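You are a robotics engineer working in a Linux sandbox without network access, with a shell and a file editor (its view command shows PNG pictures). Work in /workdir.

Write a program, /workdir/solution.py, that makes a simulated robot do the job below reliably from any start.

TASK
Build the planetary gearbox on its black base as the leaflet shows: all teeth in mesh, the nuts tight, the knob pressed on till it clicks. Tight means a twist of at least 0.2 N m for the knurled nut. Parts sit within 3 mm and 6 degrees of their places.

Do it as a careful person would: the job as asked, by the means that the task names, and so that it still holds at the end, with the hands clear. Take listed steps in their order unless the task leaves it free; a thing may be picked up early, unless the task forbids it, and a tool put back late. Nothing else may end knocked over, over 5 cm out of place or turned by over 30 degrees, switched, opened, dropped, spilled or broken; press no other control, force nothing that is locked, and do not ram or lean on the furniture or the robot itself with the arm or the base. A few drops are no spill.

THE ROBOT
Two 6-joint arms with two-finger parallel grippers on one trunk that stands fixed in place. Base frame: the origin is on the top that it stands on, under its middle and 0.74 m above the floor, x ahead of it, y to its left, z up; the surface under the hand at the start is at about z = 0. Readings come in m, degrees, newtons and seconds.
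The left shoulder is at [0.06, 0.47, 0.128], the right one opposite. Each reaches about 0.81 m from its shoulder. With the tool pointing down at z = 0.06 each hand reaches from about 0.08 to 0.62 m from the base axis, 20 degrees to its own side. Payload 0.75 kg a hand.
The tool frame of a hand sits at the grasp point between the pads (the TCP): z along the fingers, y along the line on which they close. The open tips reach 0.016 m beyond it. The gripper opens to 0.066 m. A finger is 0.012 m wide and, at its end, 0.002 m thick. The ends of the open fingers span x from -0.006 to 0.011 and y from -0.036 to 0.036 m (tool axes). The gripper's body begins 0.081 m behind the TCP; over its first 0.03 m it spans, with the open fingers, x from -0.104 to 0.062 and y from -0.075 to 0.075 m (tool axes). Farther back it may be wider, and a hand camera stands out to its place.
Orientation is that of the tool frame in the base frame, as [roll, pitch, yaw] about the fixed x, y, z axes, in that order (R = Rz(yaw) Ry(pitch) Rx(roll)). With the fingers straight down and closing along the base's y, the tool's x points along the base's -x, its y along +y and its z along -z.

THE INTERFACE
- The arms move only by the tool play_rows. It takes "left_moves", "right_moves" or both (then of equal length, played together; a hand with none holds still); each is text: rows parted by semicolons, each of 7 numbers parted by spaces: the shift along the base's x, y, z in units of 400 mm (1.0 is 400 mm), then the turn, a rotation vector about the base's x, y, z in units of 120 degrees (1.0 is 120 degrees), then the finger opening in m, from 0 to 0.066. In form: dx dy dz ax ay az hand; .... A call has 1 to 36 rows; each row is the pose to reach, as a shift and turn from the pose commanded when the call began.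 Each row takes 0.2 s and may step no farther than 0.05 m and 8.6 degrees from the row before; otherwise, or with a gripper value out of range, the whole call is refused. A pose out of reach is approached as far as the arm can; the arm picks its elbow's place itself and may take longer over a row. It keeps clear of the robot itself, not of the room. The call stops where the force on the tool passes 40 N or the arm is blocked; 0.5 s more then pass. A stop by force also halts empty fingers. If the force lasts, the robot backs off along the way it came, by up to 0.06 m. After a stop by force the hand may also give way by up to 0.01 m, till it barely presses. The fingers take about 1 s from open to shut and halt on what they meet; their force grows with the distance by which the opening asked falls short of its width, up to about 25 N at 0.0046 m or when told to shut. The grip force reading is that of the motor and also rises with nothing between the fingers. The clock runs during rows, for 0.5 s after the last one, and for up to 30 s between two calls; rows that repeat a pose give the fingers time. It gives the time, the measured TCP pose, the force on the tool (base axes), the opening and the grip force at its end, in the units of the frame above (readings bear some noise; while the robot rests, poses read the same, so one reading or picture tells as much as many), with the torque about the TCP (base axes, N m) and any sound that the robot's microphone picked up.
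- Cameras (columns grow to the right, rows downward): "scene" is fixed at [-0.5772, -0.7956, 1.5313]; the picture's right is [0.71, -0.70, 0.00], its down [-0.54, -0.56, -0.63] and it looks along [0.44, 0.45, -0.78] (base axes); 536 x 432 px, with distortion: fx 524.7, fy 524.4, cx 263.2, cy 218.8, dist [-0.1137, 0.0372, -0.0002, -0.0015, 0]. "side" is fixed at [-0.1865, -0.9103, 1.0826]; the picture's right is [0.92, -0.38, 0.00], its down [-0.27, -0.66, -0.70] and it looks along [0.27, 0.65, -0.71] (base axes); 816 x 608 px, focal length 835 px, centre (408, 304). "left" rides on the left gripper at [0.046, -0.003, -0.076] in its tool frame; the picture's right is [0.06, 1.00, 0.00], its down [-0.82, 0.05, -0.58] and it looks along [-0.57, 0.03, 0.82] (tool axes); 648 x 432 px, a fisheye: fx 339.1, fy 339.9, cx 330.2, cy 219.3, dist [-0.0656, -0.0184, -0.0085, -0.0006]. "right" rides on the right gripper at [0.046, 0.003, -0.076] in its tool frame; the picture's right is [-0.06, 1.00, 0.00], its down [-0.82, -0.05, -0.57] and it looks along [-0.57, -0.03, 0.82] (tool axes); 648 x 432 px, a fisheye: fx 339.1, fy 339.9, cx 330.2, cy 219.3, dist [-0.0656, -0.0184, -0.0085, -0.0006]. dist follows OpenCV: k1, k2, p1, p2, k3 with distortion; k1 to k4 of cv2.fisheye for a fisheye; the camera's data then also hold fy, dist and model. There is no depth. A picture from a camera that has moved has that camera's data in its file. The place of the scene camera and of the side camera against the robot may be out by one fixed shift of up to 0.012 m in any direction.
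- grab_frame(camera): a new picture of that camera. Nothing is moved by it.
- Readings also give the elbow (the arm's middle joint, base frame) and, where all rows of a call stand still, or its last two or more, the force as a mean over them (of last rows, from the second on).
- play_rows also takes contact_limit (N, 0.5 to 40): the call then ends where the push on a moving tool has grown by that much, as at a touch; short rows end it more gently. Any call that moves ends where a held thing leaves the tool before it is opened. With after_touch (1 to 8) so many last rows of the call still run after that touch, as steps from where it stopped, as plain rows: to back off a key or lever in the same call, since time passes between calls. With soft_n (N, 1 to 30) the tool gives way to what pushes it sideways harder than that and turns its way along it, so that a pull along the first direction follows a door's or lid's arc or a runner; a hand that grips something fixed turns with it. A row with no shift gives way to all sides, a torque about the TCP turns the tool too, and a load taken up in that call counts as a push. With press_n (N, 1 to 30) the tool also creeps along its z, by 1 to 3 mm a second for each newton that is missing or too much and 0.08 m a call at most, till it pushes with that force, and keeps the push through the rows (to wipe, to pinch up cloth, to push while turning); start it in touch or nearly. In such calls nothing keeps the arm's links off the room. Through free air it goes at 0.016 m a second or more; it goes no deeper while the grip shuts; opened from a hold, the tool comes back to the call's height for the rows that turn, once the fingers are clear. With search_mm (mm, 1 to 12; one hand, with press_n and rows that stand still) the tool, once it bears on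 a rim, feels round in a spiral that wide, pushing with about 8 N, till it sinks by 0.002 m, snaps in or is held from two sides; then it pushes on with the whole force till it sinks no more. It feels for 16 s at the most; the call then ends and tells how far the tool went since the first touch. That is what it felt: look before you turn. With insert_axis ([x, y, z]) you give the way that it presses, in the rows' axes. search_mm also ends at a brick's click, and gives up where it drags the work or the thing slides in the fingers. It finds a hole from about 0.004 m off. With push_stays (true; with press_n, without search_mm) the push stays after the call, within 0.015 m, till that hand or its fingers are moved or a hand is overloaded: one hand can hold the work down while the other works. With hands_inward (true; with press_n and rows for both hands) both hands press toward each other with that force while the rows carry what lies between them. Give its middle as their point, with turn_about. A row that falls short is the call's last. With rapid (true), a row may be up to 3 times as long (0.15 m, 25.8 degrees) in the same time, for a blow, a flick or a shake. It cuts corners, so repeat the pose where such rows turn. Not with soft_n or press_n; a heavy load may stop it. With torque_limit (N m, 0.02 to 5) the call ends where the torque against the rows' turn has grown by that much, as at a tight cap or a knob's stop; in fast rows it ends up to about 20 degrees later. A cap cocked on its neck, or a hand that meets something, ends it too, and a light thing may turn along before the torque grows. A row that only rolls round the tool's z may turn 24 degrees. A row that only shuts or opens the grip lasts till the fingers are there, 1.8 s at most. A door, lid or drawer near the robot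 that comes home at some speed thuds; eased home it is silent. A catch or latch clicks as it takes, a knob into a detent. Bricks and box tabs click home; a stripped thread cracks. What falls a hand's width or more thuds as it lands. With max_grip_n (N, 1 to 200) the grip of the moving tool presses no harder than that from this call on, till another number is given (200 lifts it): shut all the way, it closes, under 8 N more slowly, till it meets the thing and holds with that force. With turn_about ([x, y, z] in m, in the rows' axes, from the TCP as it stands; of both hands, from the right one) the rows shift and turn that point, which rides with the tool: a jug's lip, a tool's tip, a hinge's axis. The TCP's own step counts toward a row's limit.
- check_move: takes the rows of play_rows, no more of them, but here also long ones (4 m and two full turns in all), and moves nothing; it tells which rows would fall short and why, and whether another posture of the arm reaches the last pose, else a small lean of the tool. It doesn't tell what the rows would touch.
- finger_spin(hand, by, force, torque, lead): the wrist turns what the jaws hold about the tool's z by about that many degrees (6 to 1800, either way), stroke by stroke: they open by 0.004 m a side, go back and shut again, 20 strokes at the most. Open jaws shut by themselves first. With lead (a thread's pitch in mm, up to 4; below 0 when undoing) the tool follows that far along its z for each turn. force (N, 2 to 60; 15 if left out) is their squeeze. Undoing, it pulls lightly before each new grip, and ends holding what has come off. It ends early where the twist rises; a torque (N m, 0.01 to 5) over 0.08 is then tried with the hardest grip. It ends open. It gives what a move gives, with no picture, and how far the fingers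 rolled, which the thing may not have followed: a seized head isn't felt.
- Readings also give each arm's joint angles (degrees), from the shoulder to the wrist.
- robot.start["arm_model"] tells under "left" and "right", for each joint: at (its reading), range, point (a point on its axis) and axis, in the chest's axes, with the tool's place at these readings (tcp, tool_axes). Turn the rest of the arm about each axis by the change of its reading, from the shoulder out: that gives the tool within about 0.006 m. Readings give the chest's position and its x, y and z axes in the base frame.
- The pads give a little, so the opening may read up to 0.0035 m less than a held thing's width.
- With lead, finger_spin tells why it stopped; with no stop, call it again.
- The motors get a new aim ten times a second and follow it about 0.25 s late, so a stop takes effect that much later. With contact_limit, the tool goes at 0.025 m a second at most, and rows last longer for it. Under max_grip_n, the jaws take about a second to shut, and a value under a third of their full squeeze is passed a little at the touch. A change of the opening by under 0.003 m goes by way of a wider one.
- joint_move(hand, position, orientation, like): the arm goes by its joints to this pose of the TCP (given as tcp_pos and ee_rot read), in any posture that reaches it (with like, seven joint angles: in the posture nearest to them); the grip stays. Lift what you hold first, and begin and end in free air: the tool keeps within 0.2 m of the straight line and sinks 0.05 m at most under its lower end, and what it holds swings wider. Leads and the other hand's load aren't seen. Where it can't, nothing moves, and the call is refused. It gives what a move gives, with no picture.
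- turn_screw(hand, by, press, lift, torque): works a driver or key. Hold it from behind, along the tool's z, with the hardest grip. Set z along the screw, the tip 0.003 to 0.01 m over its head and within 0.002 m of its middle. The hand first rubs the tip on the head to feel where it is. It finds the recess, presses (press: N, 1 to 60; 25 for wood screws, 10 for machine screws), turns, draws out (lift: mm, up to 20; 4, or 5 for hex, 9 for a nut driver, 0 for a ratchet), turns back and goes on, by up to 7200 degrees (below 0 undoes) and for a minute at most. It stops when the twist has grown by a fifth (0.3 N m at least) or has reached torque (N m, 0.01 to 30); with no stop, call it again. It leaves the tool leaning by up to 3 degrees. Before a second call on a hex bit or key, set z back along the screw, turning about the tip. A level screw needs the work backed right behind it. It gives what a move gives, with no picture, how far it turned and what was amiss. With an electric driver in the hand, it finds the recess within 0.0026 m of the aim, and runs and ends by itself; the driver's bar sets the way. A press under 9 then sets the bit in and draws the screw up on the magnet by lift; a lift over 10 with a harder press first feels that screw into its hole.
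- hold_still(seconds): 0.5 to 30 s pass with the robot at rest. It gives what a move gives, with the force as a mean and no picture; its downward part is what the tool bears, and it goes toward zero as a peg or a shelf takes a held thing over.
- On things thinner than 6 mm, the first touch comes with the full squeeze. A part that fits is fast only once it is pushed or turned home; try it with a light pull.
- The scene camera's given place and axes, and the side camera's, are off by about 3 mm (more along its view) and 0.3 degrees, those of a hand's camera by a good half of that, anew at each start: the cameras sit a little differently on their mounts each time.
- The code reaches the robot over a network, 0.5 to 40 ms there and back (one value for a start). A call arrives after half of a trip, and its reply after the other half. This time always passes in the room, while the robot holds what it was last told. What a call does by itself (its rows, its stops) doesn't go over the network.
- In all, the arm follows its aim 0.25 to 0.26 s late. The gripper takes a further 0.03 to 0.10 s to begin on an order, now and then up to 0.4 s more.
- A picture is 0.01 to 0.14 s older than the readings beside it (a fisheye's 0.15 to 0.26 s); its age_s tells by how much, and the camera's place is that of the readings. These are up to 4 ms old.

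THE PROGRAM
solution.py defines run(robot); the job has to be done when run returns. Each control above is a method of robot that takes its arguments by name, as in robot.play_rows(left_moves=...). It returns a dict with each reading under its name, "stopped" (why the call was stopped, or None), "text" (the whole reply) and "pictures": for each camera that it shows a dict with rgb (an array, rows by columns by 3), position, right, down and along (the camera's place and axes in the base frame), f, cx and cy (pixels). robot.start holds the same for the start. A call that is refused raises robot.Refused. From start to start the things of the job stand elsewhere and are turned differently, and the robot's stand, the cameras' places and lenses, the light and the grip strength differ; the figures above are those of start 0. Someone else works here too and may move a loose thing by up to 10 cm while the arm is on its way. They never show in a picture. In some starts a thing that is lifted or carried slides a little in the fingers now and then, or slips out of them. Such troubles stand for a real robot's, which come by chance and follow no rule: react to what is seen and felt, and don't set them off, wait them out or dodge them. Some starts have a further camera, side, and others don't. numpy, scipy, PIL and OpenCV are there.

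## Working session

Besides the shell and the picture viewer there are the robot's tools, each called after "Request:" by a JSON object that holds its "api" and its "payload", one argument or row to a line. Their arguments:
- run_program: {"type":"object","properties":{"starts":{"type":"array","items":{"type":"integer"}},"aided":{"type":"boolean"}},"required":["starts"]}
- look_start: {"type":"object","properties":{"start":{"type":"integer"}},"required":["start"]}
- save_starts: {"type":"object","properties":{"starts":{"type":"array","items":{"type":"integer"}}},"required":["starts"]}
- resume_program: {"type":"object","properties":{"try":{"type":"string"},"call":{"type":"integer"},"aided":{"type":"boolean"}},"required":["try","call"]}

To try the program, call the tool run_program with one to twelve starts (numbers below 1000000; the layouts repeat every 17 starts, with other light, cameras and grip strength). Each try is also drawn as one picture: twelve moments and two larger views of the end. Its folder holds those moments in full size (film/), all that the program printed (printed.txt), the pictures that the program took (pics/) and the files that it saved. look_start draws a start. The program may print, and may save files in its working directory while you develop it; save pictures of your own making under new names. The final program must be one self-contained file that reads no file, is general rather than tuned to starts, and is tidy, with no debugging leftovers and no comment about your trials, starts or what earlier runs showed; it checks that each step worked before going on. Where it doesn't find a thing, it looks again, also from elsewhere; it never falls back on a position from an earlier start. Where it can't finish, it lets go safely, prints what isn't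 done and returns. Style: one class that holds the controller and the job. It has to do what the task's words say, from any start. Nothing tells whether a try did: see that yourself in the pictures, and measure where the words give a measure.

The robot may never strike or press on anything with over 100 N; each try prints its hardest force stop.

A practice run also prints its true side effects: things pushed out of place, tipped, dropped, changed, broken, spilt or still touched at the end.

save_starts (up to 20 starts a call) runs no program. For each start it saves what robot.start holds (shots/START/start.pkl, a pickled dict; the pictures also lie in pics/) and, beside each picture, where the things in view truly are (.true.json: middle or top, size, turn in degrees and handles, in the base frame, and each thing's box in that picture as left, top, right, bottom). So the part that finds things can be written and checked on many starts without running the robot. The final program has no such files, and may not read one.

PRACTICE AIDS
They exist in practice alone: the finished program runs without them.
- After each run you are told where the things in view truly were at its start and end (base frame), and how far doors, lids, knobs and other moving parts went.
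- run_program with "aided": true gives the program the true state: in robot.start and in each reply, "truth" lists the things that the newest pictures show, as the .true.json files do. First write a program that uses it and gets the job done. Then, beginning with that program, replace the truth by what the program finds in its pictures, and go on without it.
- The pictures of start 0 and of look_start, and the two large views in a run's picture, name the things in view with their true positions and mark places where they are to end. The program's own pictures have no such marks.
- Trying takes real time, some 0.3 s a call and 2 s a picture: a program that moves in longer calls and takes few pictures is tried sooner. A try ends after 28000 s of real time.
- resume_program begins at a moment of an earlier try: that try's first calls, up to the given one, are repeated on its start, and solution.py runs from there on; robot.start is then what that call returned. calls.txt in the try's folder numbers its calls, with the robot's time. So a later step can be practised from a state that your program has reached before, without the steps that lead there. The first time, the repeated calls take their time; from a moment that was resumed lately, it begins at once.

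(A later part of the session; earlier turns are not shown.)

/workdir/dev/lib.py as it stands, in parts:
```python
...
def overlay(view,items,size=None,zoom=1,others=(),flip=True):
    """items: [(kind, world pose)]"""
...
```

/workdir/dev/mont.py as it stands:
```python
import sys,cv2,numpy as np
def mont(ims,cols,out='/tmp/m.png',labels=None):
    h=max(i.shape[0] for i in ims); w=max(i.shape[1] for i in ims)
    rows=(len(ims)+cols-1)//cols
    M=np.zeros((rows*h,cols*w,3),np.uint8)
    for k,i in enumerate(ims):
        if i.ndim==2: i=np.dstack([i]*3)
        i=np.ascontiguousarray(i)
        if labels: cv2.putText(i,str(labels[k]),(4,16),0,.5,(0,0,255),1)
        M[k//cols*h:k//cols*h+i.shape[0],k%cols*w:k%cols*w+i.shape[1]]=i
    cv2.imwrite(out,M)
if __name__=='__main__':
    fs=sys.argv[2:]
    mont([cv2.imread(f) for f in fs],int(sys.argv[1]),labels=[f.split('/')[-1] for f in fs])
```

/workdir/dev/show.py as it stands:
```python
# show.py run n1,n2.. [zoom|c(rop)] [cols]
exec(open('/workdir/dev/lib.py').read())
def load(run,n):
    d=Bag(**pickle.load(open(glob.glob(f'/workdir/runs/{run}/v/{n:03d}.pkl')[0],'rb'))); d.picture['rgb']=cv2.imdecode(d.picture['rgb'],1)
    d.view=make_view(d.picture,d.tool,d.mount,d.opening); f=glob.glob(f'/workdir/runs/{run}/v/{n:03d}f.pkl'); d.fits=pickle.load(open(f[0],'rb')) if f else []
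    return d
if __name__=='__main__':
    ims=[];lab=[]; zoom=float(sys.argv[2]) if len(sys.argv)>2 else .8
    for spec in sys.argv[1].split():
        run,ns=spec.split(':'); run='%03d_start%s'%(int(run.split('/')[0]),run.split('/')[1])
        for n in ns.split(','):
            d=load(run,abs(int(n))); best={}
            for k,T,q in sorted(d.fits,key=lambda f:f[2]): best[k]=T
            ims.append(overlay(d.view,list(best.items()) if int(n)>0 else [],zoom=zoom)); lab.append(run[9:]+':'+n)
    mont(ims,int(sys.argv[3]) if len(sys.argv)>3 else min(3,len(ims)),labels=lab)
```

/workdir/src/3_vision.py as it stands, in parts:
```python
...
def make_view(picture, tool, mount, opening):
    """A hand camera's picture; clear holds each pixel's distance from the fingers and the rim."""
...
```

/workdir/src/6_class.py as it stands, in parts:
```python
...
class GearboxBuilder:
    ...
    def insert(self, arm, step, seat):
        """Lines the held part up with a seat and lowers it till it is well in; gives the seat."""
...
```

```bash
cd /workdir && python dev/show.py "17/3:98,-99,-103 17/13:-65,-72,-77" 0.75 3; grep -A3 "#98 q0.49" runs/017_start3/dev.txt | cut -c1-100; awk '/fit_part t=3[0-9]* .*ring/,/insert t/' runs/017_start13/dev.txt | cut -c1-110
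```

```text
   =sight_stack #98 q0.49/1381 [-0.1 -0.6 0.0]r[-0.2 0.1 0.1] part [-29.3 0.4 64.0] tilt 0.6
  =insert[40] True
  inspect t=675 c=543 left planet
   =sight_rotor #99 q0.11/165 [0.7 -0.5 37.0]r[0.0 0.0 -59.9]
 fit_part t=358 c=297 ring
  =plan left cost 7 from [226.2 389.4] lean 8 q [-41 -25 155   0  41  -4]
  pick t=358 c=297 left ring
   =sight_loose #49 q0.65/1166 [-0.8 -1.9 0.5]r[-0.1 0.1 0.2] z-0.3
   =sight_loose #50 q0.62/1354 [-0.4 -0.2 -0.0]r[0.0 0.0 -0.1] z-0.3
   =settle [-0.9 0.3 -0.6]r[0.1 0.1 -0.3]
   =fingers[1] 3.3 -> 12.2 24.7N
   =sight_held #51 q0.69/1202 [-0.2 -0.1 0.1]r[-0.3 -0.5 -0.2] gap 12.2
  =carry_over[1] [-62  43  41  -5  90  42]
  insert t=377 c=310 left ring
```

View /tmp/m.png

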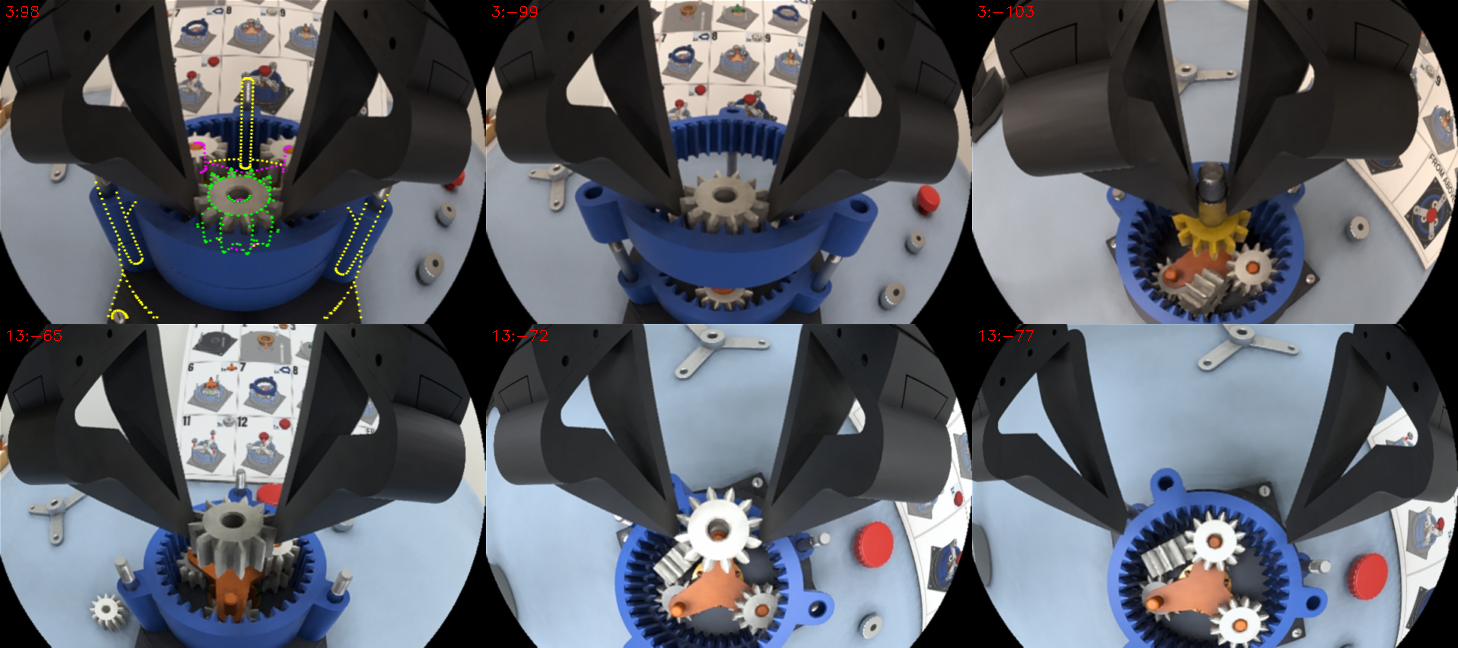

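```bash
cd /workdir && cat dev/bundle2.py; grep -v "^$" dev/dims.py | cut -c1-220 | tail -22
```

```text
# parametric dimension fitting on dev views; fn(**par) -> list of prisms
__name__='x'; exec(open('/workdir/dev/show.py').read())
import inspect
def rows_of(pieces):
    return np.vstack([edge_samples(w) for p in pieces for w in p])[:,:3]*MM
def bundle(fn,par,free,obs,sched=(6,5,4,3,3,2,2,2),psig=2):
    """obs: list of [view, pose, others]"""
    par={**{k:p.default for k,p in inspect.signature(fn).parameters.items()},**par}; p0=dict(par); nf=len(free)
    from scipy.spatial import cKDTree
    for reach in sched:
        S=SHAPES['tmp']=solid(*fn(**par),cell=.25); D=[]; tree=cKDTree(np.c_[S.point,S.tangent])
        for f in free:
            for e in(.01,-.01):
                P=rows_of(fn(**{**par,f:par[f]+e}))
                if len(P)==len(S.point): break
            D.append((P-S.point)/e)
        H=np.zeros((nf+6*len(obs),)*2); b=np.zeros(len(H)); H[:nf,:nf]=np.eye(nf)/psig**2; b[:nf]=[(p0[f]-par[f])/psig**2 for f in free]; q=[]
        for i,(v,T,oth) in enumerate(obs):
            ix=np.r_[:nf,nf+6*i:nf+6*i+6]; H[ix[nf:],ix[nf:]]+=np.r_[[1/.01**2]*3,[1/rad(2)**2]*3]
            E=edges_in_view(v,alone('tmp'),T,oth)
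            if len(E.point)<8: q.append(0); continue
            k=tree.query(np.c_[E.point,E.tangent])[1]
            px,n,ln=draw_edges(v,E,T); d,st=nearest_edges(v,px,n,reach); w=1.4*ln*st/(1+(d/max(.35,reach/4))**2)
            G=((pixels_of(v,carry(T,E.point[:,None]+1e-6*np.eye(3)))-px[:,None])*n[:,None]).sum(2)/1e-6
            J=np.c_[np.array([(G*x[k]).sum(1) for x in D]).reshape(nf,len(k)).T,G,np.cross(E.point,G)]
            H[np.ix_(ix,ix)]+=J.T@(J*w[:,None]); b[ix]+=J.T@(w*d); q.append((ln*st*np.exp(-.5*(d/.7)**2)).sum()/ln.sum())
        x=np.linalg.solve(H,b)
        for j,f in enumerate(free): par[f]+=x[j]
        for i,o in enumerate(obs): y=x[nf+6*i:nf+6*i+6]; o[1]=o[1]@pose(rot_exp(y[3:]),y[:3])
    sd=np.sqrt(np.diag(np.linalg.inv(H)))
    print(fn.__name__,' '.join(f'{f}={par[f]:.2f}({sd[j]:.2f})' for j,f in enumerate(free)),'q',np.round(q,2))
    return par
def lastfit(d,kind): return max([f for f in d.fits if f[0]==kind],key=lambda f:f[2])[1]
exec(open('/workdir/dev/bundle2.py').read())
def m_planet(hub=11.8,w0=1.9,w1=1.9,tip=17,w2=.6,roof=2.5,b=4.,bev=.6): return [[drum(0,16,hub),bore(0,16,b,bev)],*teeth(0,16,[(11.5,w0),(14.5,w1),(tip,w2)],roof,12)]
def m_bush(r=15.8,c=.5,b=10.,bev=.5,R=20.,z=14.): return [[drum(0,z,r,(c,0)),bore(0,16,b,bev)],[drum(z,16,R),bore(z,16,10.5,trust=0)]]
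def m_output(r=9.8,c=1.,z0=15.5,e=7.9,notch=13.1,pin=3.75,pc=1.,top=34.5,z1=19.5): return [[drum(0,z0,r,(c,0))],[plate(z0,z1,spider(30,e,notch,8))],*[[drum(z1,top,pin,(0,pc),at)] for at in PINS]]
def m_middle(z0=19.,e=7.9,notch=13.1,pin=3.75,pc=1.,top=38.,z1=23.,phase=0.,zf=0.): return [[drum(zf,z0,11.8,trust=.5)],*teeth(zf,z0,TOOTH,12,phase),[plate(z0,z1,spider(30,e,notch,8))],*[[drum(z1,top,pin,(0,pc),at)] for 
def m_ring(R=56.1,lug=9.45,rim=48.3,h=4.2,bev=.5,tip=43.,w0=.6,w1=1.8,w2=3.3,roof=2.5,phase=0.): return [[plate(0,24,lugged_circle(R,65,lug)),bore(0,24,rim),*[bore(0,24,h,bev,at) for at in STUDS]],*teeth(0,24,[(tip,w0),(
def m_base(half=74.7,t=5.8,sr=4.8,sz=9.,R=74.9,z0=16.,hole=16.47,r=3.75,top=101.,c=1.): return [[plate(0,t,around(np.linspace([half,-half],[half,half],31)[:-1],4),.8)],[drum(t,z0,40,trust=0)],[drum(z0,30,R),bore(z0,30,ho
def m_sun(r1=5.72,z1=40.,c1=.3,r2=4.29,top=51.,c2=.5): return [[drum(0,16,11.8)],*teeth(0,16,TOOTH,12),[drum(16,z1,r1,(0,c1))],[drum(z1,top,r2,(0,c2))]]
def m_cover(t=6.,e=11.,notch=12.75,b=6.3,h=4.43,hub=15.9,top=18.): return [[plate(0,t,spider(65,e,notch,16)),bore(0,t,b),*[bore(0,t,h,at=at) for at in STUDS]],[drum(t,top,hub),bore(t,top,b)]]
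def m_nut(z=5.4,r=7.9,R=13.,b=3.9,top=16.): return [[drum(0,z,r)],[drum(z,top,R),bore(z,top,b)]]
def m_knob(z=15.8,r=11.3,R=21.3,top=27.,c0=.5,c1=.5): return [[drum(0,z,r)],[drum(z,top,R,(c0,c1))]]
def gather(kind,runs,least=.42,most=16,dz=0):
    obs=[]
    for run in runs:
        for f in sorted(glob.glob(f'/workdir/runs/{run}/v/*f.pkl')):
            fits=pickle.load(open(f,'rb'))
            if fits[0][0]==kind and fits[0][2]>least: obs.append((f.split('/')[3],int(f[-8:-5]),fits[0][1]))
    return [[load(r,n).view,T,[]] for r,n,T in obs[::max(1,round(len(obs)/most))]]
def allof(fn): return list(inspect.signature(fn).parameters)
```

```bash
cd /workdir && cat dev/show.py | head -20; cat > dev/crop.py <<'E'
import sys; sys.path.insert(0,'/workdir/dev')
from lib import *
def load(run,st,n):
    p=glob.glob(f'/workdir/runs/{int(run):03d}_start{st}')[0]+f'/v/{abs(n):03d}'
    d=pickle.load(open(p+'.pkl','rb')); pic={**d['picture'],'rgb':cv2.imdecode(d['picture']['rgb'],1)}
    import os
    return make_view(pic,d['tool'],d['mount'],d['opening']),(pickle.load(open(p+'f.pkl','rb')) if os.path.exists(p+'f.pkl') else []),d
if __name__=='__main__':
    ims=[]
    for spec in sys.argv[1].split():
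        rs,ns=spec.split(':')
        for n in map(int,ns.split(',')):
            v,f,d=load(*rs.split('/'),n); ims.append(overlay(v,[f[0][:2]],size=int(sys.argv[2])))
    c=int(sys.argv[3]); ims+=[0*ims[0]]*(-len(ims)%c)
    cv2.imwrite('/tmp/m.png',np.vstack([np.hstack(ims[i:i+c]) for i in range(0,len(ims),c)]))
E
python dev/crop.py "15/0:79,80,81,82,112,113,114,93" 300 4
```

```text
# show.py run n1,n2.. [zoom|c(rop)] [cols]
exec(open('/workdir/dev/lib.py').read())
def load(run,n):
    d=Bag(**pickle.load(open(glob.glob(f'/workdir/runs/{run}/v/{n:03d}.pkl')[0],'rb'))); d.picture['rgb']=cv2.imdecode(d.picture['rgb'],1)
    d.view=make_view(d.picture,d.tool,d.mount,d.opening); f=glob.glob(f'/workdir/runs/{run}/v/{n:03d}f.pkl'); d.fits=pickle.load(open(f[0],'rb')) if f else []
    return d
if __name__=='__main__':
    ims=[];lab=[]; zoom=float(sys.argv[2]) if len(sys.argv)>2 else .8
    for spec in sys.argv[1].split():
        run,ns=spec.split(':'); run='%03d_start%s'%(int(run.split('/')[0]),run.split('/')[1])
        for n in ns.split(','):
            d=load(run,abs(int(n))); best={}
            for k,T,q in sorted(d.fits,key=lambda f:f[2]): best[k]=T
            ims.append(overlay(d.view,list(best.items()) if int(n)>0 else [],zoom=zoom)); lab.append(run[9:]+':'+n)
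    mont(ims,int(sys.argv[3]) if len(sys.argv)>3 else min(3,len(ims)),labels=lab)
```

View /tmp/m.png

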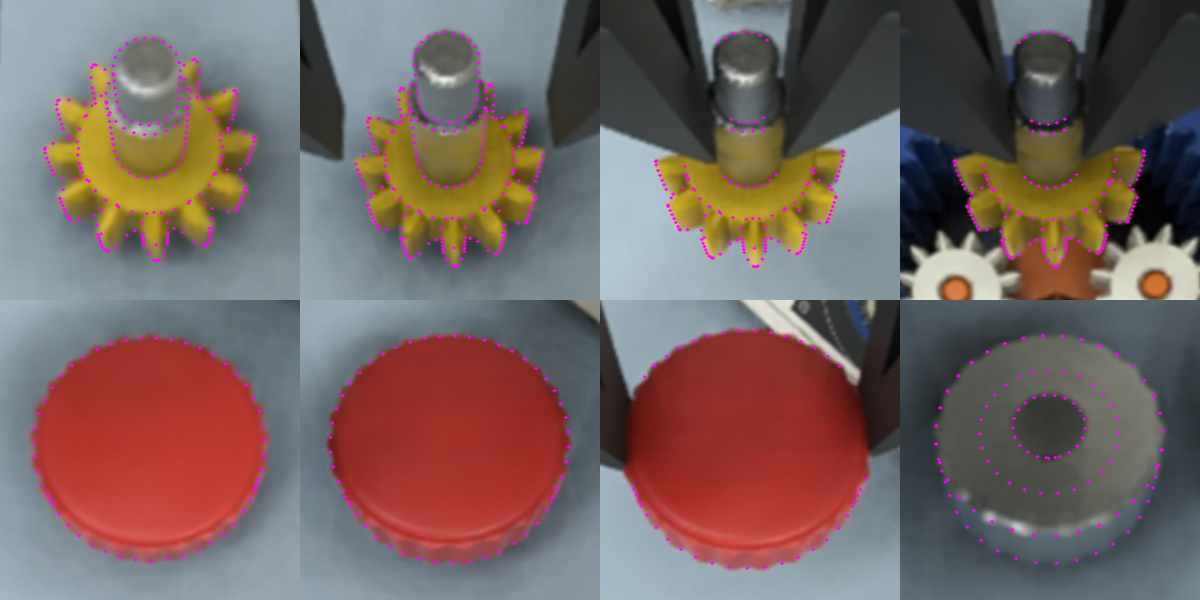

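```bash
cd /workdir && wc -l src/*.py && cat src/6_class.py
```

```text
  157 src/1_geometry.py
  194 src/2_models.py
  229 src/3_vision.py
  163 src/4_survey.py
   51 src/5_clearance.py
  690 src/6_class.py
 1484 total
# ---------------------------------------------------------------- the robot and its job

# Places to look from, as heading toward the other arm, radius from the shoulder, height, lean.
BASE_OUTLOOKS = [(70, 0.33, 0.27, 0), (52, 0.36, 0.27, 0), (35, 0.28, 0.28, 10), (88, 0.25, 0.27, 10)]
TABLE_OUTLOOKS = [(105, 0.2, 0.26, 5), (90, 0.17, 0.24, -20), (45, 0.2, 0.24, -20),
                  (0, 0.2, 0.24, -20), (0, 0.25, 0.28, 10), (30, 0.28, 0.28, 10)]
PARKED = (0, 0.22, 0.25, 0)

# How far a fit may stray from what is expected: mm along and degrees about the part's axes.
STACK_SPREAD = (3, 3, 3, 1, 1, 1)
ROTOR_SPREAD = (0.3, 0.3, 0.3, 0.3, 0.3, 5)
SEATED_SPREAD = (0.2, 0.2, 3, 0.5, 0.5, 5)
LOOSE_SPREAD = (20, 20, 0.3, 0.1, 0.1, 10)
HELD_SPREAD = (1, 0.5, 0.3, 0.3, 1, 3)  # these two in the tool's axes
SLID_SPREAD = (3, 1, 3, 2, 8, 3)

LEAFLET = ["bush", "output carrier", "ring", *["planet"] * 3, "middle carrier", "ring",
           *["planet"] * 3, "sun", "cover", *["nut"] * 3, "knob"]
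STUD_TOP = 100 * MM
SNUG, TIGHT = 0.15, 0.3  # twist on a nut, N m
PINCH = pose(position=TIP - [0, 0, 3 * MM])  # where a part pivots between the fingers


class GearboxBuilder:
    """Moves the arms, keeps track of the parts and does the leaflet's steps in order."""

    def __init__(self, robot):
        self.robot = robot
        self.reading = robot.start
        self.arms = [Bag(name=name, shoulder=shoulder, error=np.zeros(6), opening=OPEN, held=None)
                     for name, shoulder in SHOULDERS.items()]
        self.base = None
        self.room = Bag(heights=np.full(GRID_X.shape, -1, "f4"))
        self.loose = []  # parts on the table, with poses in the robot's frame
        self.built = []  # parts in the gearbox, with poses in the frame of its base
        self.rotor = []  # of these, the topmost carrier and the gears on it
        self.way = None  # the plan for the part in work
        self.clicked = False

    # ------------------------------------------------------------ moving

    def read_pose(self, arm):
        turn = Rotation.from_euler("xyz", self.reading[f"{arm.name}_ee_rot"], degrees=True)
        return pose(turn.as_matrix(), self.reading[f"{arm.name}_tcp_pos"])

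    def joints(self, arm):
        return backward(SHOULDERS[arm.name], self.read_pose(arm)) + arm.error

    def tool(self, arm):
        return forward(arm.shoulder, self.joints(arm))

    def gap(self, arm):
        return self.reading[f"{arm.name}_opening"]

    def slack(self, arm):
        """How far the joints' aims lead them, as far as friction accounts for it."""
        return np.clip(arm.aim - self.joints(arm), -STICTION, STICTION)

    def push(self, arm):
        """How far the tool is aimed into what it touches; a millimetre is about a newton."""
        q = self.joints(arm)
        return (jacobian(arm.shoulder, q) @ (arm.aim - q - self.slack(arm)))[:3]

    def take_over(self, arm):
        """Orders the pose that the arm reads, so that its command is known from here on."""
        self.forget_lead(arm)
        self.reading = self.robot.joint_move(hand=arm.name,
                                             position=self.reading[f"{arm.name}_tcp_pos"],
                                             orientation=self.reading[f"{arm.name}_ee_rot"])

    def forget_lead(self, arm):
        arm.aim = self.joints(arm)
        arm.command = arm.aim - arm.error

    def send(self, arm, moves, change, **options):
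        """Plays rows that change the joints' aim by so much; False where they were cut short."""
        rows = [np.r_[move[:3] / 0.4, move[3:] / rad(120), arm.opening] for move in moves]
        text = ";".join(" ".join(f"{value:.6f}" for value in row) for row in rows)
        self.reading = self.robot.play_rows(**{f"{arm.name}_moves": text}, **options)
        arm.aim, arm.command = arm.aim + change, arm.command + change
        self.clicked |= any(sound in self.reading["text"] for sound in ("click", "snap"))
        cut_short = self.reading["stopped"] or "out of reach" in self.reading["text"]
        if cut_short:
            self.forget_lead(arm)
        self.check_grip(arm)
        return not cut_short

    def check_grip(self, arm):
        if arm.held and self.gap(arm) < (GRIPS[arm.held.kind].width - 6) * MM:
            kind, arm.held = arm.held.kind, None
            raise InterruptedError(f"the {kind} is not between the fingers")

    def play(self, arm, aims):
        """Takes the joints' aims through the given ones, in rows of an allowed length."""
        path = np.clip(np.array(aims) - arm.aim + arm.command, JOINT_LOW - rad(8), JOINT_HIGH + rad(4))
        poses = [forward(arm.shoulder, arm.command)]
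        for last, q in zip([arm.command, *path], path):
            step = twist(poses[-1], forward(arm.shoulder, q))
            count = 1 + int(max(norm(step[:3]) / 0.049, norm(step[3:]) / rad(8.3)))
            poses += [forward(arm.shoulder, each) for each in np.linspace(last, q, count + 1)[1:]]
        return self.send(arm, [twist(poses[0], each) for each in poses[1:]], path[-1] - arm.command)

    def roll(self, arm, opening, angle, step=23, **options):
        """Sets the fingers, then rolls the hand about its own axis."""
        arm.opening = opening
        axis = forward(arm.shoulder, arm.command)[:3, 2]
        angles = np.linspace(0, angle, 2 + int(abs(deg(angle)) / step))
        return self.send(arm, [np.r_[0, 0, 0, axis * each] for each in angles],
                         np.eye(6)[5] * angle, **options)

    def follow(self, arm, route, speed=1.0, touching=False):
        """Moves through joint waypoints, easing in and out, with each aim set past the friction.

        In free air, a lead beyond the friction is an error of the reckoning and is forgotten.
        """
        here, slack = self.joints(arm), self.slack(arm)
        if not touching:
            arm.aim = here + slack
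        push = arm.aim - here - slack
        fine = np.vstack([np.linspace(a, b, 7)[:-1] for a, b in zip([here, *route], route)]
                         + [route[-1]])
        poses = [forward(arm.shoulder, q) for q in fine]
        steps = np.array([twist(a, b) for a, b in zip(poses, poses[1:])])
        way = np.r_[0, np.cumsum(np.maximum(norm(steps[:, :3], axis=1) / 0.042,
                                            norm(steps[:, 3:], axis=1) / rad(7.4)) + 1e-9)]
        pace = np.r_[0.3, np.ones(int(way[-1] / speed + 0.3)), 0.6, 0.25]
        marks = np.cumsum(pace) / pace.sum() * way[-1]
        path = np.array([np.interp(marks, way, column) for column in fine.T]).T
        aims = []
        for last, q in zip([here, *path], path):
            heading = np.clip((q - last) / rad(0.04), -1, 1)
            slack = slack + heading * STICTION - abs(heading) * slack
            aims.append(q + slack + push)
        return all(self.play(arm, piece) for piece in np.array_split(aims, 1 + len(aims) // 23))

    def glide(self, arm, goal, speed=0.5, touching=False):
        """Moves the tool along a straight line."""
        here = self.tool(arm)
        move = twist(here, goal)
        count = 1 + int(norm(move[:3]) / 0.01)
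        route = [backward(arm.shoulder, pose(rot_exp(t * move[3:]) @ here[:3, :3],
                                             here[:3, 3] + t * move[:3]))
                 for t in np.arange(1, count + 1) / count]
        route = np.clip(route, JOINT_LOW - rad(6), JOINT_HIGH + rad(3))
        return self.follow(arm, route, speed, touching)

    def settle(self, arm, goal, across, height):
        """Corrects until the fingertips are within so many mm of where the goal puts them."""
        halts = 0
        for attempt in range(9):
            miss = twist(self.tool(arm) @ pose(position=TIP), goal @ pose(position=TIP))
            if attempt == 8 or halts == 2 or (
                    norm(miss[:2]) < across * MM and abs(miss[2]) < height * MM
                    and norm(miss[3:]) < rad(0.4 + 0.4 * across)):
                break
            halts += not self.glide(arm, goal, 0.3)
        if norm(miss[:2]) > (across + 4) * MM or abs(miss[2]) > (height + 7) * MM:
            raise InterruptedError(f"the {arm.name} hand does not get to its place")

    def fingers(self, arm, opening):
        arm.opening = min(opening, OPEN)
        self.send(arm, np.zeros((2, 6)), 0)

    def bodies(self, but=None):
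        """Everything known on the table, as (kind, pose in the robot's frame)."""
        if self.base is None:
            return []
        return ([("base", self.base)]
                + [(part.kind, self.base @ part.pose) for part in self.built if part is not but]
                + [(part.kind, part.pose) for part in self.loose if part is not but])

    def swing(self, arm, goal):
        """Takes the tool to a pose in free air, by a wider way where the first is barred."""
        for detour in range(3):
            if self.follow(arm, self.route(arm, goal, detour), 1 - 0.3 * detour):
                return
        raise InterruptedError(f"the way of the {arm.name} hand is barred")

    def route(self, arm, goal, detour):
        """Joint waypoints of the roomiest of a few ways to a pose."""
        maps = obstacle_maps(self.room.heights, self.bodies())
        points = hand_points(self.gap(arm))
        if arm.held:
            points = np.vstack([points, carry(arm.held.pose, SHAPES[arm.held.kind].point[::3])])
        start, end = self.joints(arm), backward(arm.shoulder, goal)

        def lifted(q, height):
            return backward(arm.shoulder, raised(forward(arm.shoulder, q), height))

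        def drawn_in(q, radius):
            place = np.r_[arm.shoulder[:2] + radius * unit(q[0]), 0.19 + 0.02 * detour]
            return np.r_[backward(arm.shoulder, tool_pose(place, q[0]))[:5], q[5]]

        def cost(route):
            path = np.vstack([np.linspace(a, b, 3 + int(deg(abs(b - a).max()) / 3))[1:]
                              for a, b in zip([start] + route, route)])[:-1]
            costs = [crowding(maps, carry(forward(arm.shoulder, q), points)) for q in path]
            return max(costs) + 3 * np.mean(costs) + 1000 * (min(map(joint_margin, path)) < -0.1)

        routes = [[end]] + [[via(start, size), via(end, size), end] for via, size in
                            ((lifted, 0.03), (lifted, 0.07), (drawn_in, 0.36), (drawn_in, 0.22))]
        routes = routes[2 * detour:]
        return routes[0] if cost(routes[0]) <= 3 else min(routes, key=cost)

    def go_to_outlook(self, arm, outlook):
        heading, radius, height, lean = outlook
        heading = -np.sign(arm.shoulder[1]) * rad(heading)
        place = np.r_[arm.shoulder[:2] + radius * unit(heading), height]
        if norm(self.tool(arm)[:3, 3] - place) > 0.03:
            self.swing(arm, tool_pose(place, heading, rad(lean)))

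    def make_way_for(self, arm):
        for other in self.arms:
            if other is not arm:
                self.go_to_outlook(other, PARKED)

    # ------------------------------------------------------------ seeing

    def snap(self, arm):
        self.reading = self.robot.hold_still(seconds=0.5)
        picture = self.robot.grab_frame(camera=arm.name)["pictures"][arm.name]
        return Bag(arm=arm, picture=picture, joints=self.joints(arm) - arm.error,
                   opening=self.gap(arm))

    def view_of(self, shot):
        arm = shot.arm
        return make_view(shot.picture, forward(arm.shoulder, shot.joints + arm.error), arm.mount,
                         shot.opening)

    def look(self, arm):
        view = self.view_of(self.snap(arm))
        self.check_grip(arm)
        return view

    def get_bearings(self):
        """Finds the cameras' mounts, the base, the arms' errors, the room and the parts."""
        for arm in self.arms:
            picture = self.robot.grab_frame(camera=arm.name)["pictures"][arm.name]
            told = inverse(self.read_pose(arm)) @ camera_pose(picture)
            fitted = fit_mount(picture, told, OPEN)
            arm.mount = fitted.pose if fitted.quality > 0.5 else told
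            self.take_over(arm)
        shots, sightings = [], []
        for arm in self.arms:
            self.make_way_for(arm)
            seen = []
            for outlook in BASE_OUTLOOKS:
                self.go_to_outlook(arm, outlook)
                shots.append(self.snap(arm))
                view = self.view_of(shots[-1])
                found = find_base(view)
                if found.quality > 0.42:
                    seen.append((arm.name, shots[-1].joints, inverse(view.tool) @ found.pose))
                if len(seen) == 2:
                    break
            if not seen:
                raise RuntimeError(f"the {arm.name} camera does not find the base")
            sightings += seen
            for outlook in TABLE_OUTLOOKS:
                self.go_to_outlook(arm, outlook)
                shots.append(self.snap(arm))
        self.base, errors = fit_arm_errors(sightings)
        for arm in self.arms:
            arm.error, arm.shoulder = errors[arm.name][:6], arm.shoulder + errors[arm.name][6:]
            arm.aim, arm.base = arm.aim + arm.error, self.base
        views = [self.view_of(shot) for shot in shots]
        self.room = measure_room(table_map(views), self.base)
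        self.loose = self.parts_in(views)

    def parts_in(self, views):
        """The loose parts that the views show beside the gearbox."""
        hull = carry(self.base, plate(0, self.headroom() - 0.02, circle(0.07)).corners.reshape(-1, 3))
        for view in views if self.built else []:
            cv2.fillConvexPoly(view.clear, cv2.convexHull(pixels_of(view, hull).astype("i4")), 0)
        return spot_parts(views, table_map(views), self.room)

    def look_for(self, arm, kind):
        """Notes the parts of a kind that this hand's camera shows."""
        for part in self.parts_in([self.look(arm)]):
            if (part.kind == kind and part.quality > 0.4
                    and not any(overlap(part, known) for known in self.loose)):
                self.loose.append(part)

    def hunt(self, kind):
        """The loose parts of a kind; where none is known, the whole table is searched again."""
        for shift in 0, 15, -15:
            if any(part.kind == kind for part in self.loose):
                break
            views = []
            for arm, (heading, *rest) in product(self.arms, BASE_OUTLOOKS + TABLE_OUTLOOKS):
                self.make_way_for(arm)
                self.go_to_outlook(arm, (heading + shift, *rest))
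                views.append(self.look(arm))
            self.loose = self.parts_in(views)
        parts = [part for part in self.loose if part.kind == kind]
        if not parts:
            raise RuntimeError(f"no {kind} is to be found")
        return parts

    def sight_loose(self, view, part, reach):
< truncated lines 309-391 >
...ats[np.argmin(costs)]

    def plan(self, step, parts, failed):
        """The easiest way to bring one of the parts to a seat, unlike the ways that failed."""
        spec = GRIPS[step.kind]
        maps = obstacle_maps(self.room.heights, self.bodies())
        options = []
        for arm, angle, side, lean in product(self.arms, spec.angles,
                                              (1, -1) if LOOKS[step.kind].period == 120 else (1,),
                                              (0, 8, -8, 16, -16, 24, -24, 32)):
            grip = grip_pose(step.kind, rad(angle), side, rad(lean))
            cost, _ = self.best_seat(arm, step, step.seats(), grip, maps)
            options.append(Bag(arm=arm, grip=grip, cost=cost + 0.45 * abs(lean) + 0.1 * lean))
        options.sort(key=lambda option: option.cost)
        best, points = Bag(cost=np.inf), hand_points((spec.width + spec.room) * MM)
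        for part in parts:
            maps = obstacle_maps(self.room.heights, self.bodies(part))
            for option, start in product(options, alike(step.kind, part.pose)):
                if option.cost > best.cost:
                    break
                tool = start @ option.grip
                cost = (option.cost + self.stance_cost(option.arm, tool, 0.06, points, maps)
                        + 500 * max(0, 0.42 - part.quality)
                        + 40 * sum(norm(twist(way.tool, tool) * [20, 20, 20, 2, 2, 1]) < 0.5
                                   for way in failed))
                if cost < best.cost:
                    best = Bag(arm=option.arm, grip=option.grip, cost=cost, part=part, tool=tool)
        if best.cost > BLOCKED:
            raise RuntimeError(f"the {step.kind} cannot be reached")
        best.part.pose = best.tool @ inverse(best.grip)
        return best

    def headroom(self):
        """The height at which a part's foot passes over the gearbox."""
        return 0.014 + max([STUD_TOP] + [part.pose[2, 3] + SHAPES[part.kind].height
                                         for part in self.built])

    # ------------------------------------------------------------ handling

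    def pick(self, arm, part, grip):
        """Takes a part from the table, measuring it afresh on the way down."""
        spec = GRIPS[part.kind]
        self.make_way_for(arm)
        arm.opening = min(OPEN, (spec.width + spec.room) * MM)
        self.swing(arm, raised(part.pose @ grip, 0.075))
        for height, reach in (0.04, 40), (0, 12):
            self.settle(arm, raised(part.pose @ grip, height), 2.5, 6 if height else 2.5)
            if not self.sight_loose(self.look(arm), part, reach):
                self.loose = [other for other in self.loose if other is not part]
                raise InterruptedError(f"the {part.kind} is not where it was")
        self.grasp(arm, part, grip)
        self.glide(arm, raised(self.tool(arm), 0.05))
        self.sight_held(arm, self.look(arm))

    def grasp(self, arm, part, grip):
        self.settle(arm, part.pose @ grip, 1, 1.2)
        held = Bag(kind=part.kind, pose=inverse(self.tool(arm)) @ part.pose)
        held.pose[1, 3] = inverse(grip)[1, 3]
        self.loose = [other for other in self.loose if other is not part]
        self.fingers(arm, max(0, GRIPS[part.kind].width - 10) * MM)
        arm.held = held
        self.check_grip(arm)

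    def put_back(self, way):
        """Stands the held part where it was taken from."""
        arm = way.arm
        self.rise(arm, self.headroom() - (self.tool(arm) @ arm.held.pose)[2, 3])
        tool = way.part.pose @ inverse(arm.held.pose)
        if posture_cost(backward(arm.shoulder, tool)) > BLOCKED:
            tool = way.part.pose @ way.grip
        self.swing(arm, raised(tool, 0.06))
        self.glide(arm, raised(tool, 8 * MM), 0.3)
        self.glide(arm, tool, 0.2)
        self.loose.append(way.part)
        self.release(arm)

    def ease(self, arm):
        """Takes back what the aim has been pushed beyond the hand's place."""
        if norm(self.push(arm)) > MM:
            self.play(arm, np.linspace(arm.aim, self.joints(arm) + self.slack(arm), 3)[1:])

    def lower(self, arm, goal, entry, rest):
        """Lowers the held part toward the tool pose goal, feeling its way with a light push.

        The part meets its seat entry above the goal, and is to stop rest above it.
        """
        point = arm.held.pose[:3, 3]
        foot = pose(position=carry(goal, point))
        probe, stalls = np.eye(4), 0
        for _ in range(45):
            *aside, left = carry(self.tool(arm), point) - foot[:3, 3]
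            if left < rest + MM or stalls > 8:
                break
            touching, inside = left < entry + 1.5 * MM, left < entry - 5 * MM
            spare = (9 if inside else 5) * MM + touching * self.push(arm)[2]
            step = np.clip(spare, 0, min(left - rest, (7 if inside else 3) * MM))
            if spare < 1.5 * MM:
                stalls += 1
                probe = upright(*(0.6 + 0.15 * stalls) * MM * unit(2.4 * stalls), 0,
                                0.6 * MM / SHAPES[arm.held.kind].radius * np.sin(1.7 * stalls))
            elif inside:
                probe = upright(*0.5 * np.array(aside))
            elif left > entry + 8 * MM:
                step = left - entry - 5 * MM
            self.glide(arm, raised(foot @ probe @ inverse(foot) @ goal, left - step), 0.2, touching)
        self.ease(arm)

    def carry_over(self, arm, step):
        """Brings the held part over the seat that suits the way it is held; gives that seat."""
        grip = inverse(arm.held.pose)
        cost, seat = self.best_seat(arm, step, step.seats(), grip,
                                    obstacle_maps(self.room.heights, self.bodies()))
        if cost > BLOCKED:
            raise InterruptedError(f"the {step.kind} sits badly in the fingers")
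        self.swing(arm, raised(arm.base @ seat @ grip, self.headroom() - seat[2, 3]))
        return seat

    def insert(self, arm, step, seat):
        """Lines the held part up with a seat and lowers it till it is well in; gives the seat."""
        held, maps = arm.held, obstacle_maps(self.room.heights, self.bodies())
        entry = step.rim - seat[2, 3]
        lowered, attempts = False, 0
        for _ in range(11):
            view = self.look(arm)
            self.sight_held(arm, view)
            self.sight_stack(arm, view)
            seat = nearest(step.seats(), seat)
            goal = arm.base @ seat @ inverse(held.pose)
            off = inverse(arm.base @ seat) @ view.tool @ held.pose
            enough = step.rest + 3 * MM if attempts < 2 else min(entry - 4 * MM, 12 * MM)
            if lowered and off[2, 3] < enough and tilt_of(off) < rad(7) and norm(off[:2, 3]) < 3 * MM:
                return seat
            if lowered:
                self.rise(arm, entry + 9 * MM - off[2, 3])
                lowered = False
            elif self.best_seat(arm, step, [seat], inverse(held.pose), maps)[0] > 2 * BLOCKED:
                break
            elif off[2, 3] > entry + 0.022 or norm(off[:2, 3]) > 5 * MM or tilt_of(off) > rad(4):
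                self.settle(arm, raised(goal, max(off[2, 3] - 2 * MM, entry + 0.01)), 2.5, 4)
                self.settle(arm, raised(goal, entry + 0.011), 2, 4)
            else:
                self.lower(arm, goal, entry, step.rest)
                lowered, attempts = True, attempts + 1
        raise InterruptedError(f"the {step.kind} does not go in")

    def screw(self, arm, seat):
        """Runs a nut down its stud, stroke by stroke; True once it bears the twist asked."""
        tips = carry(arm.base @ seat, (0, 0, 5.5 * MM))
        heading = np.arctan2(*(tips - arm.shoulder)[1::-1])
        for lean in range(16):
            stance = tool_pose(tips, heading, rad(lean))
            if backward(arm.shoulder, stance @ pose(position=-NUT_TIP))[2] > rad(45):
                break

        def centre(angle, across, height):
            self.settle(arm, stance @ upright(yaw=angle) @ pose(position=-NUT_TIP), across, height)

        def stroke(span, step, limit):
            self.fingers(arm, 40 * MM)
            centre(np.clip(yaw_of(inverse(stance) @ self.tool(arm)), -2.7, 2.7), 3.5, 5)
            self.roll(arm, 40 * MM, rad(-span / 2) - self.joints(arm)[5])
            centre(rad(-span / 2), 1.5, 2.5)
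            self.play(arm, [self.joints(arm)])
            return self.roll(arm, 16 * MM, rad(span), step, torque_limit=limit)

        arm.held = None
        for count in range(14):
            if not stroke(300, 23 if count < 6 else 10, SNUG) and not stroke(70, 3, TIGHT):
                return True
        return False

    def press(self, arm):
        """Pushes down harder and harder; True once a click is heard."""
        for _ in range(6):
            if self.clicked or not self.glide(arm, raised(self.tool(arm), -6 * MM), 0.2, True):
                break
        self.ease(arm)
        return self.clicked

    def rise(self, arm, height):
        if height > 0:
            self.glide(arm, raised(self.tool(arm), height), 0.3)

    def release(self, arm):
        arm.held = None
        self.fingers(arm, self.gap(arm) + 6 * MM)
        self.rise(arm, max(0.03, self.headroom() + 0.01 - carry(self.tool(arm), TIP)[2]))
        self.fingers(arm, OPEN)

    def inspect(self, arm, part):
        """Measures the part just put in; gives its pose in the frame of its seat."""
        view = self.look(arm)
        self.sight_stack(arm, view)
        seat, screens = arm.base @ part.pose, self.screens(arm, view, [part])
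        fits = [refine(view, alone(part.kind), seat @ upright(z=z), SEATED_SPREAD, screens)
                for z in (0, 0.004, 0.008, 0.012)]
        return inverse(seat) @ max(fits, key=lambda fit: fit.quality).pose

    def mount(self, arm, step, grip):
        """Puts the held part in and makes it fast; takes hold again where it stands proud."""
        seat, rotor = self.carry_over(arm, step), self.rotor
        self.clicked = False
        for attempt in range(3):
            part = Bag(kind=step.kind, pose=self.insert(arm, step, seat))
            fast = (self.screw(arm, part.pose) if step.kind == "nut" else
                    self.press(arm) if step.kind == "knob" else True)
            self.built.append(part)
            self.rotor = ([part] if "carrier" in step.kind else
                          rotor + [part] if step.kind in ("planet", "sun") else rotor)
            self.release(arm)
            off = self.inspect(arm, part)
            if fast and off[2, 3] < 4.5 * MM:
                if step.kind in ("ring", "cover"):
                    part.pose = part.pose @ upright(*off[:2, 3], 0, yaw_of(off))
                return part
            self.built, self.rotor, seat = self.built[:-1], rotor, part.pose
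            if step.kind == "nut" or attempt == 2:
                break
            part.pose = arm.base @ seat @ off
            self.fingers(arm, (GRIPS[step.kind].width + 7) * MM)
            self.settle(arm, raised(part.pose @ grip, 0.02), 1.5, 4)
            self.grasp(arm, part, grip)
        raise RuntimeError(f"the {step.kind} does not come home")

    def fit_part(self, kind, places, rim, rest=1 * MM):
        """Puts a part of a kind into one of places().

        It meets a rim at the given height, and is let go with rest still to sink.
        """
        step = Bag(kind=kind, rim=rim, rest=rest,
                   seats=lambda: [seat for place in places() for seat in alike(kind, place)])
        failed = []
        while len(failed) < 8:
            way = self.way = self.plan(step, self.hunt(kind), failed)
            try:
                self.pick(way.arm, way.part, way.grip)
                return self.mount(way.arm, step, way.grip)
            except InterruptedError as hitch:
                print(f"Trying again: {hitch}.")
                failed.append(way)
            if way.arm.held:
                self.put_back(way)
            else:
                self.release(way.arm)
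                self.look_for(way.arm, kind)
        raise RuntimeError(f"the {kind} could not be put in")

    # ------------------------------------------------------------ the leaflet

    def build_stage(self, carrier, floor, level):
        """Adds a ring on the floor and three planets at the level; gives the place of their sun."""
        ring = self.fit_part("ring", lambda: [upright(z=floor)], STUD_TOP)
        gap = yaw_of(ring.pose) + rad(5)

        def free_pins():
            pins = carry(carrier.pose, np.c_[PINS * MM, np.zeros(3)])[:, :2] - ring.pose[:2, 3]
            pins = ring.pose[:2, 3] + 29.6 * MM * pins / norm(pins, axis=1)[:, None]
            return [upright(*pin, level, 3 * gap - 2 * yaw_of(carrier.pose)) for pin in pins
                    if all(norm(pin - part.pose[:2, 3]) > 0.012 for part in self.rotor)]

        for _ in range(3):
            self.fit_part("planet", free_pins, floor + 24 * MM, 5 * MM)
        return lambda: upright(*carrier.pose[:2, 3] / 2, level,
                               4 * yaw_of(carrier.pose) - 3 * gap + rad(15))

    def build(self):
        def between_studs(place):
            return [place @ upright(yaw=rad(30) * np.round(2 - yaw_of(place) / rad(30)))]

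        def free_studs():
            return [upright(*stud, 84 * MM) for stud in STUDS * MM
                    if all(norm(stud - part.pose[:2, 3]) > 0.012 for part in self.built)]

        self.get_bearings()
        self.fit_part("bush", lambda: [upright(z=16 * MM)], 30 * MM, 6 * MM)
        carrier = self.fit_part("output carrier", lambda: between_studs(upright(z=17.5 * MM)),
                                32 * MM, 2 * MM)
        sun_place = self.build_stage(carrier, 30 * MM, 37 * MM)
        carrier = self.fit_part("middle carrier", lambda: between_studs(sun_place()), 53 * MM)
        sun_place = self.build_stage(carrier, 54 * MM, 59.3 * MM)
        self.fit_part("sun", lambda: [sun_place()], 76 * MM)
        self.rotor = []
        self.fit_part("cover", lambda: [upright(z=78 * MM)], 111 * MM)
        for _ in range(3):
            self.fit_part("nut", free_studs, STUD_TOP, 9 * MM)
        self.fit_part("knob", lambda: [upright(z=100 * MM)], 111 * MM, 4 * MM)

    def stand_down(self):
        """Puts down what is still held and takes both hands clear."""
        if self.way and self.way.arm.held:
            self.put_back(self.way)
        for arm in self.arms:
            if self.tool(arm)[2, 3] < self.headroom():
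                self.release(arm)
            self.go_to_outlook(arm, PARKED)

    def work(self):
        for job in self.build, self.stand_down:
            try:
                job()
            except (RuntimeError, InterruptedError, self.robot.Refused) as trouble:
                print(f"Stopped: {trouble}.")
        left = LEAFLET[len(self.built):]
        print(f"Not fitted: {', '.join(left)}." if left else "The gearbox is built.")


def run(robot):
    GearboxBuilder(robot).work()
```

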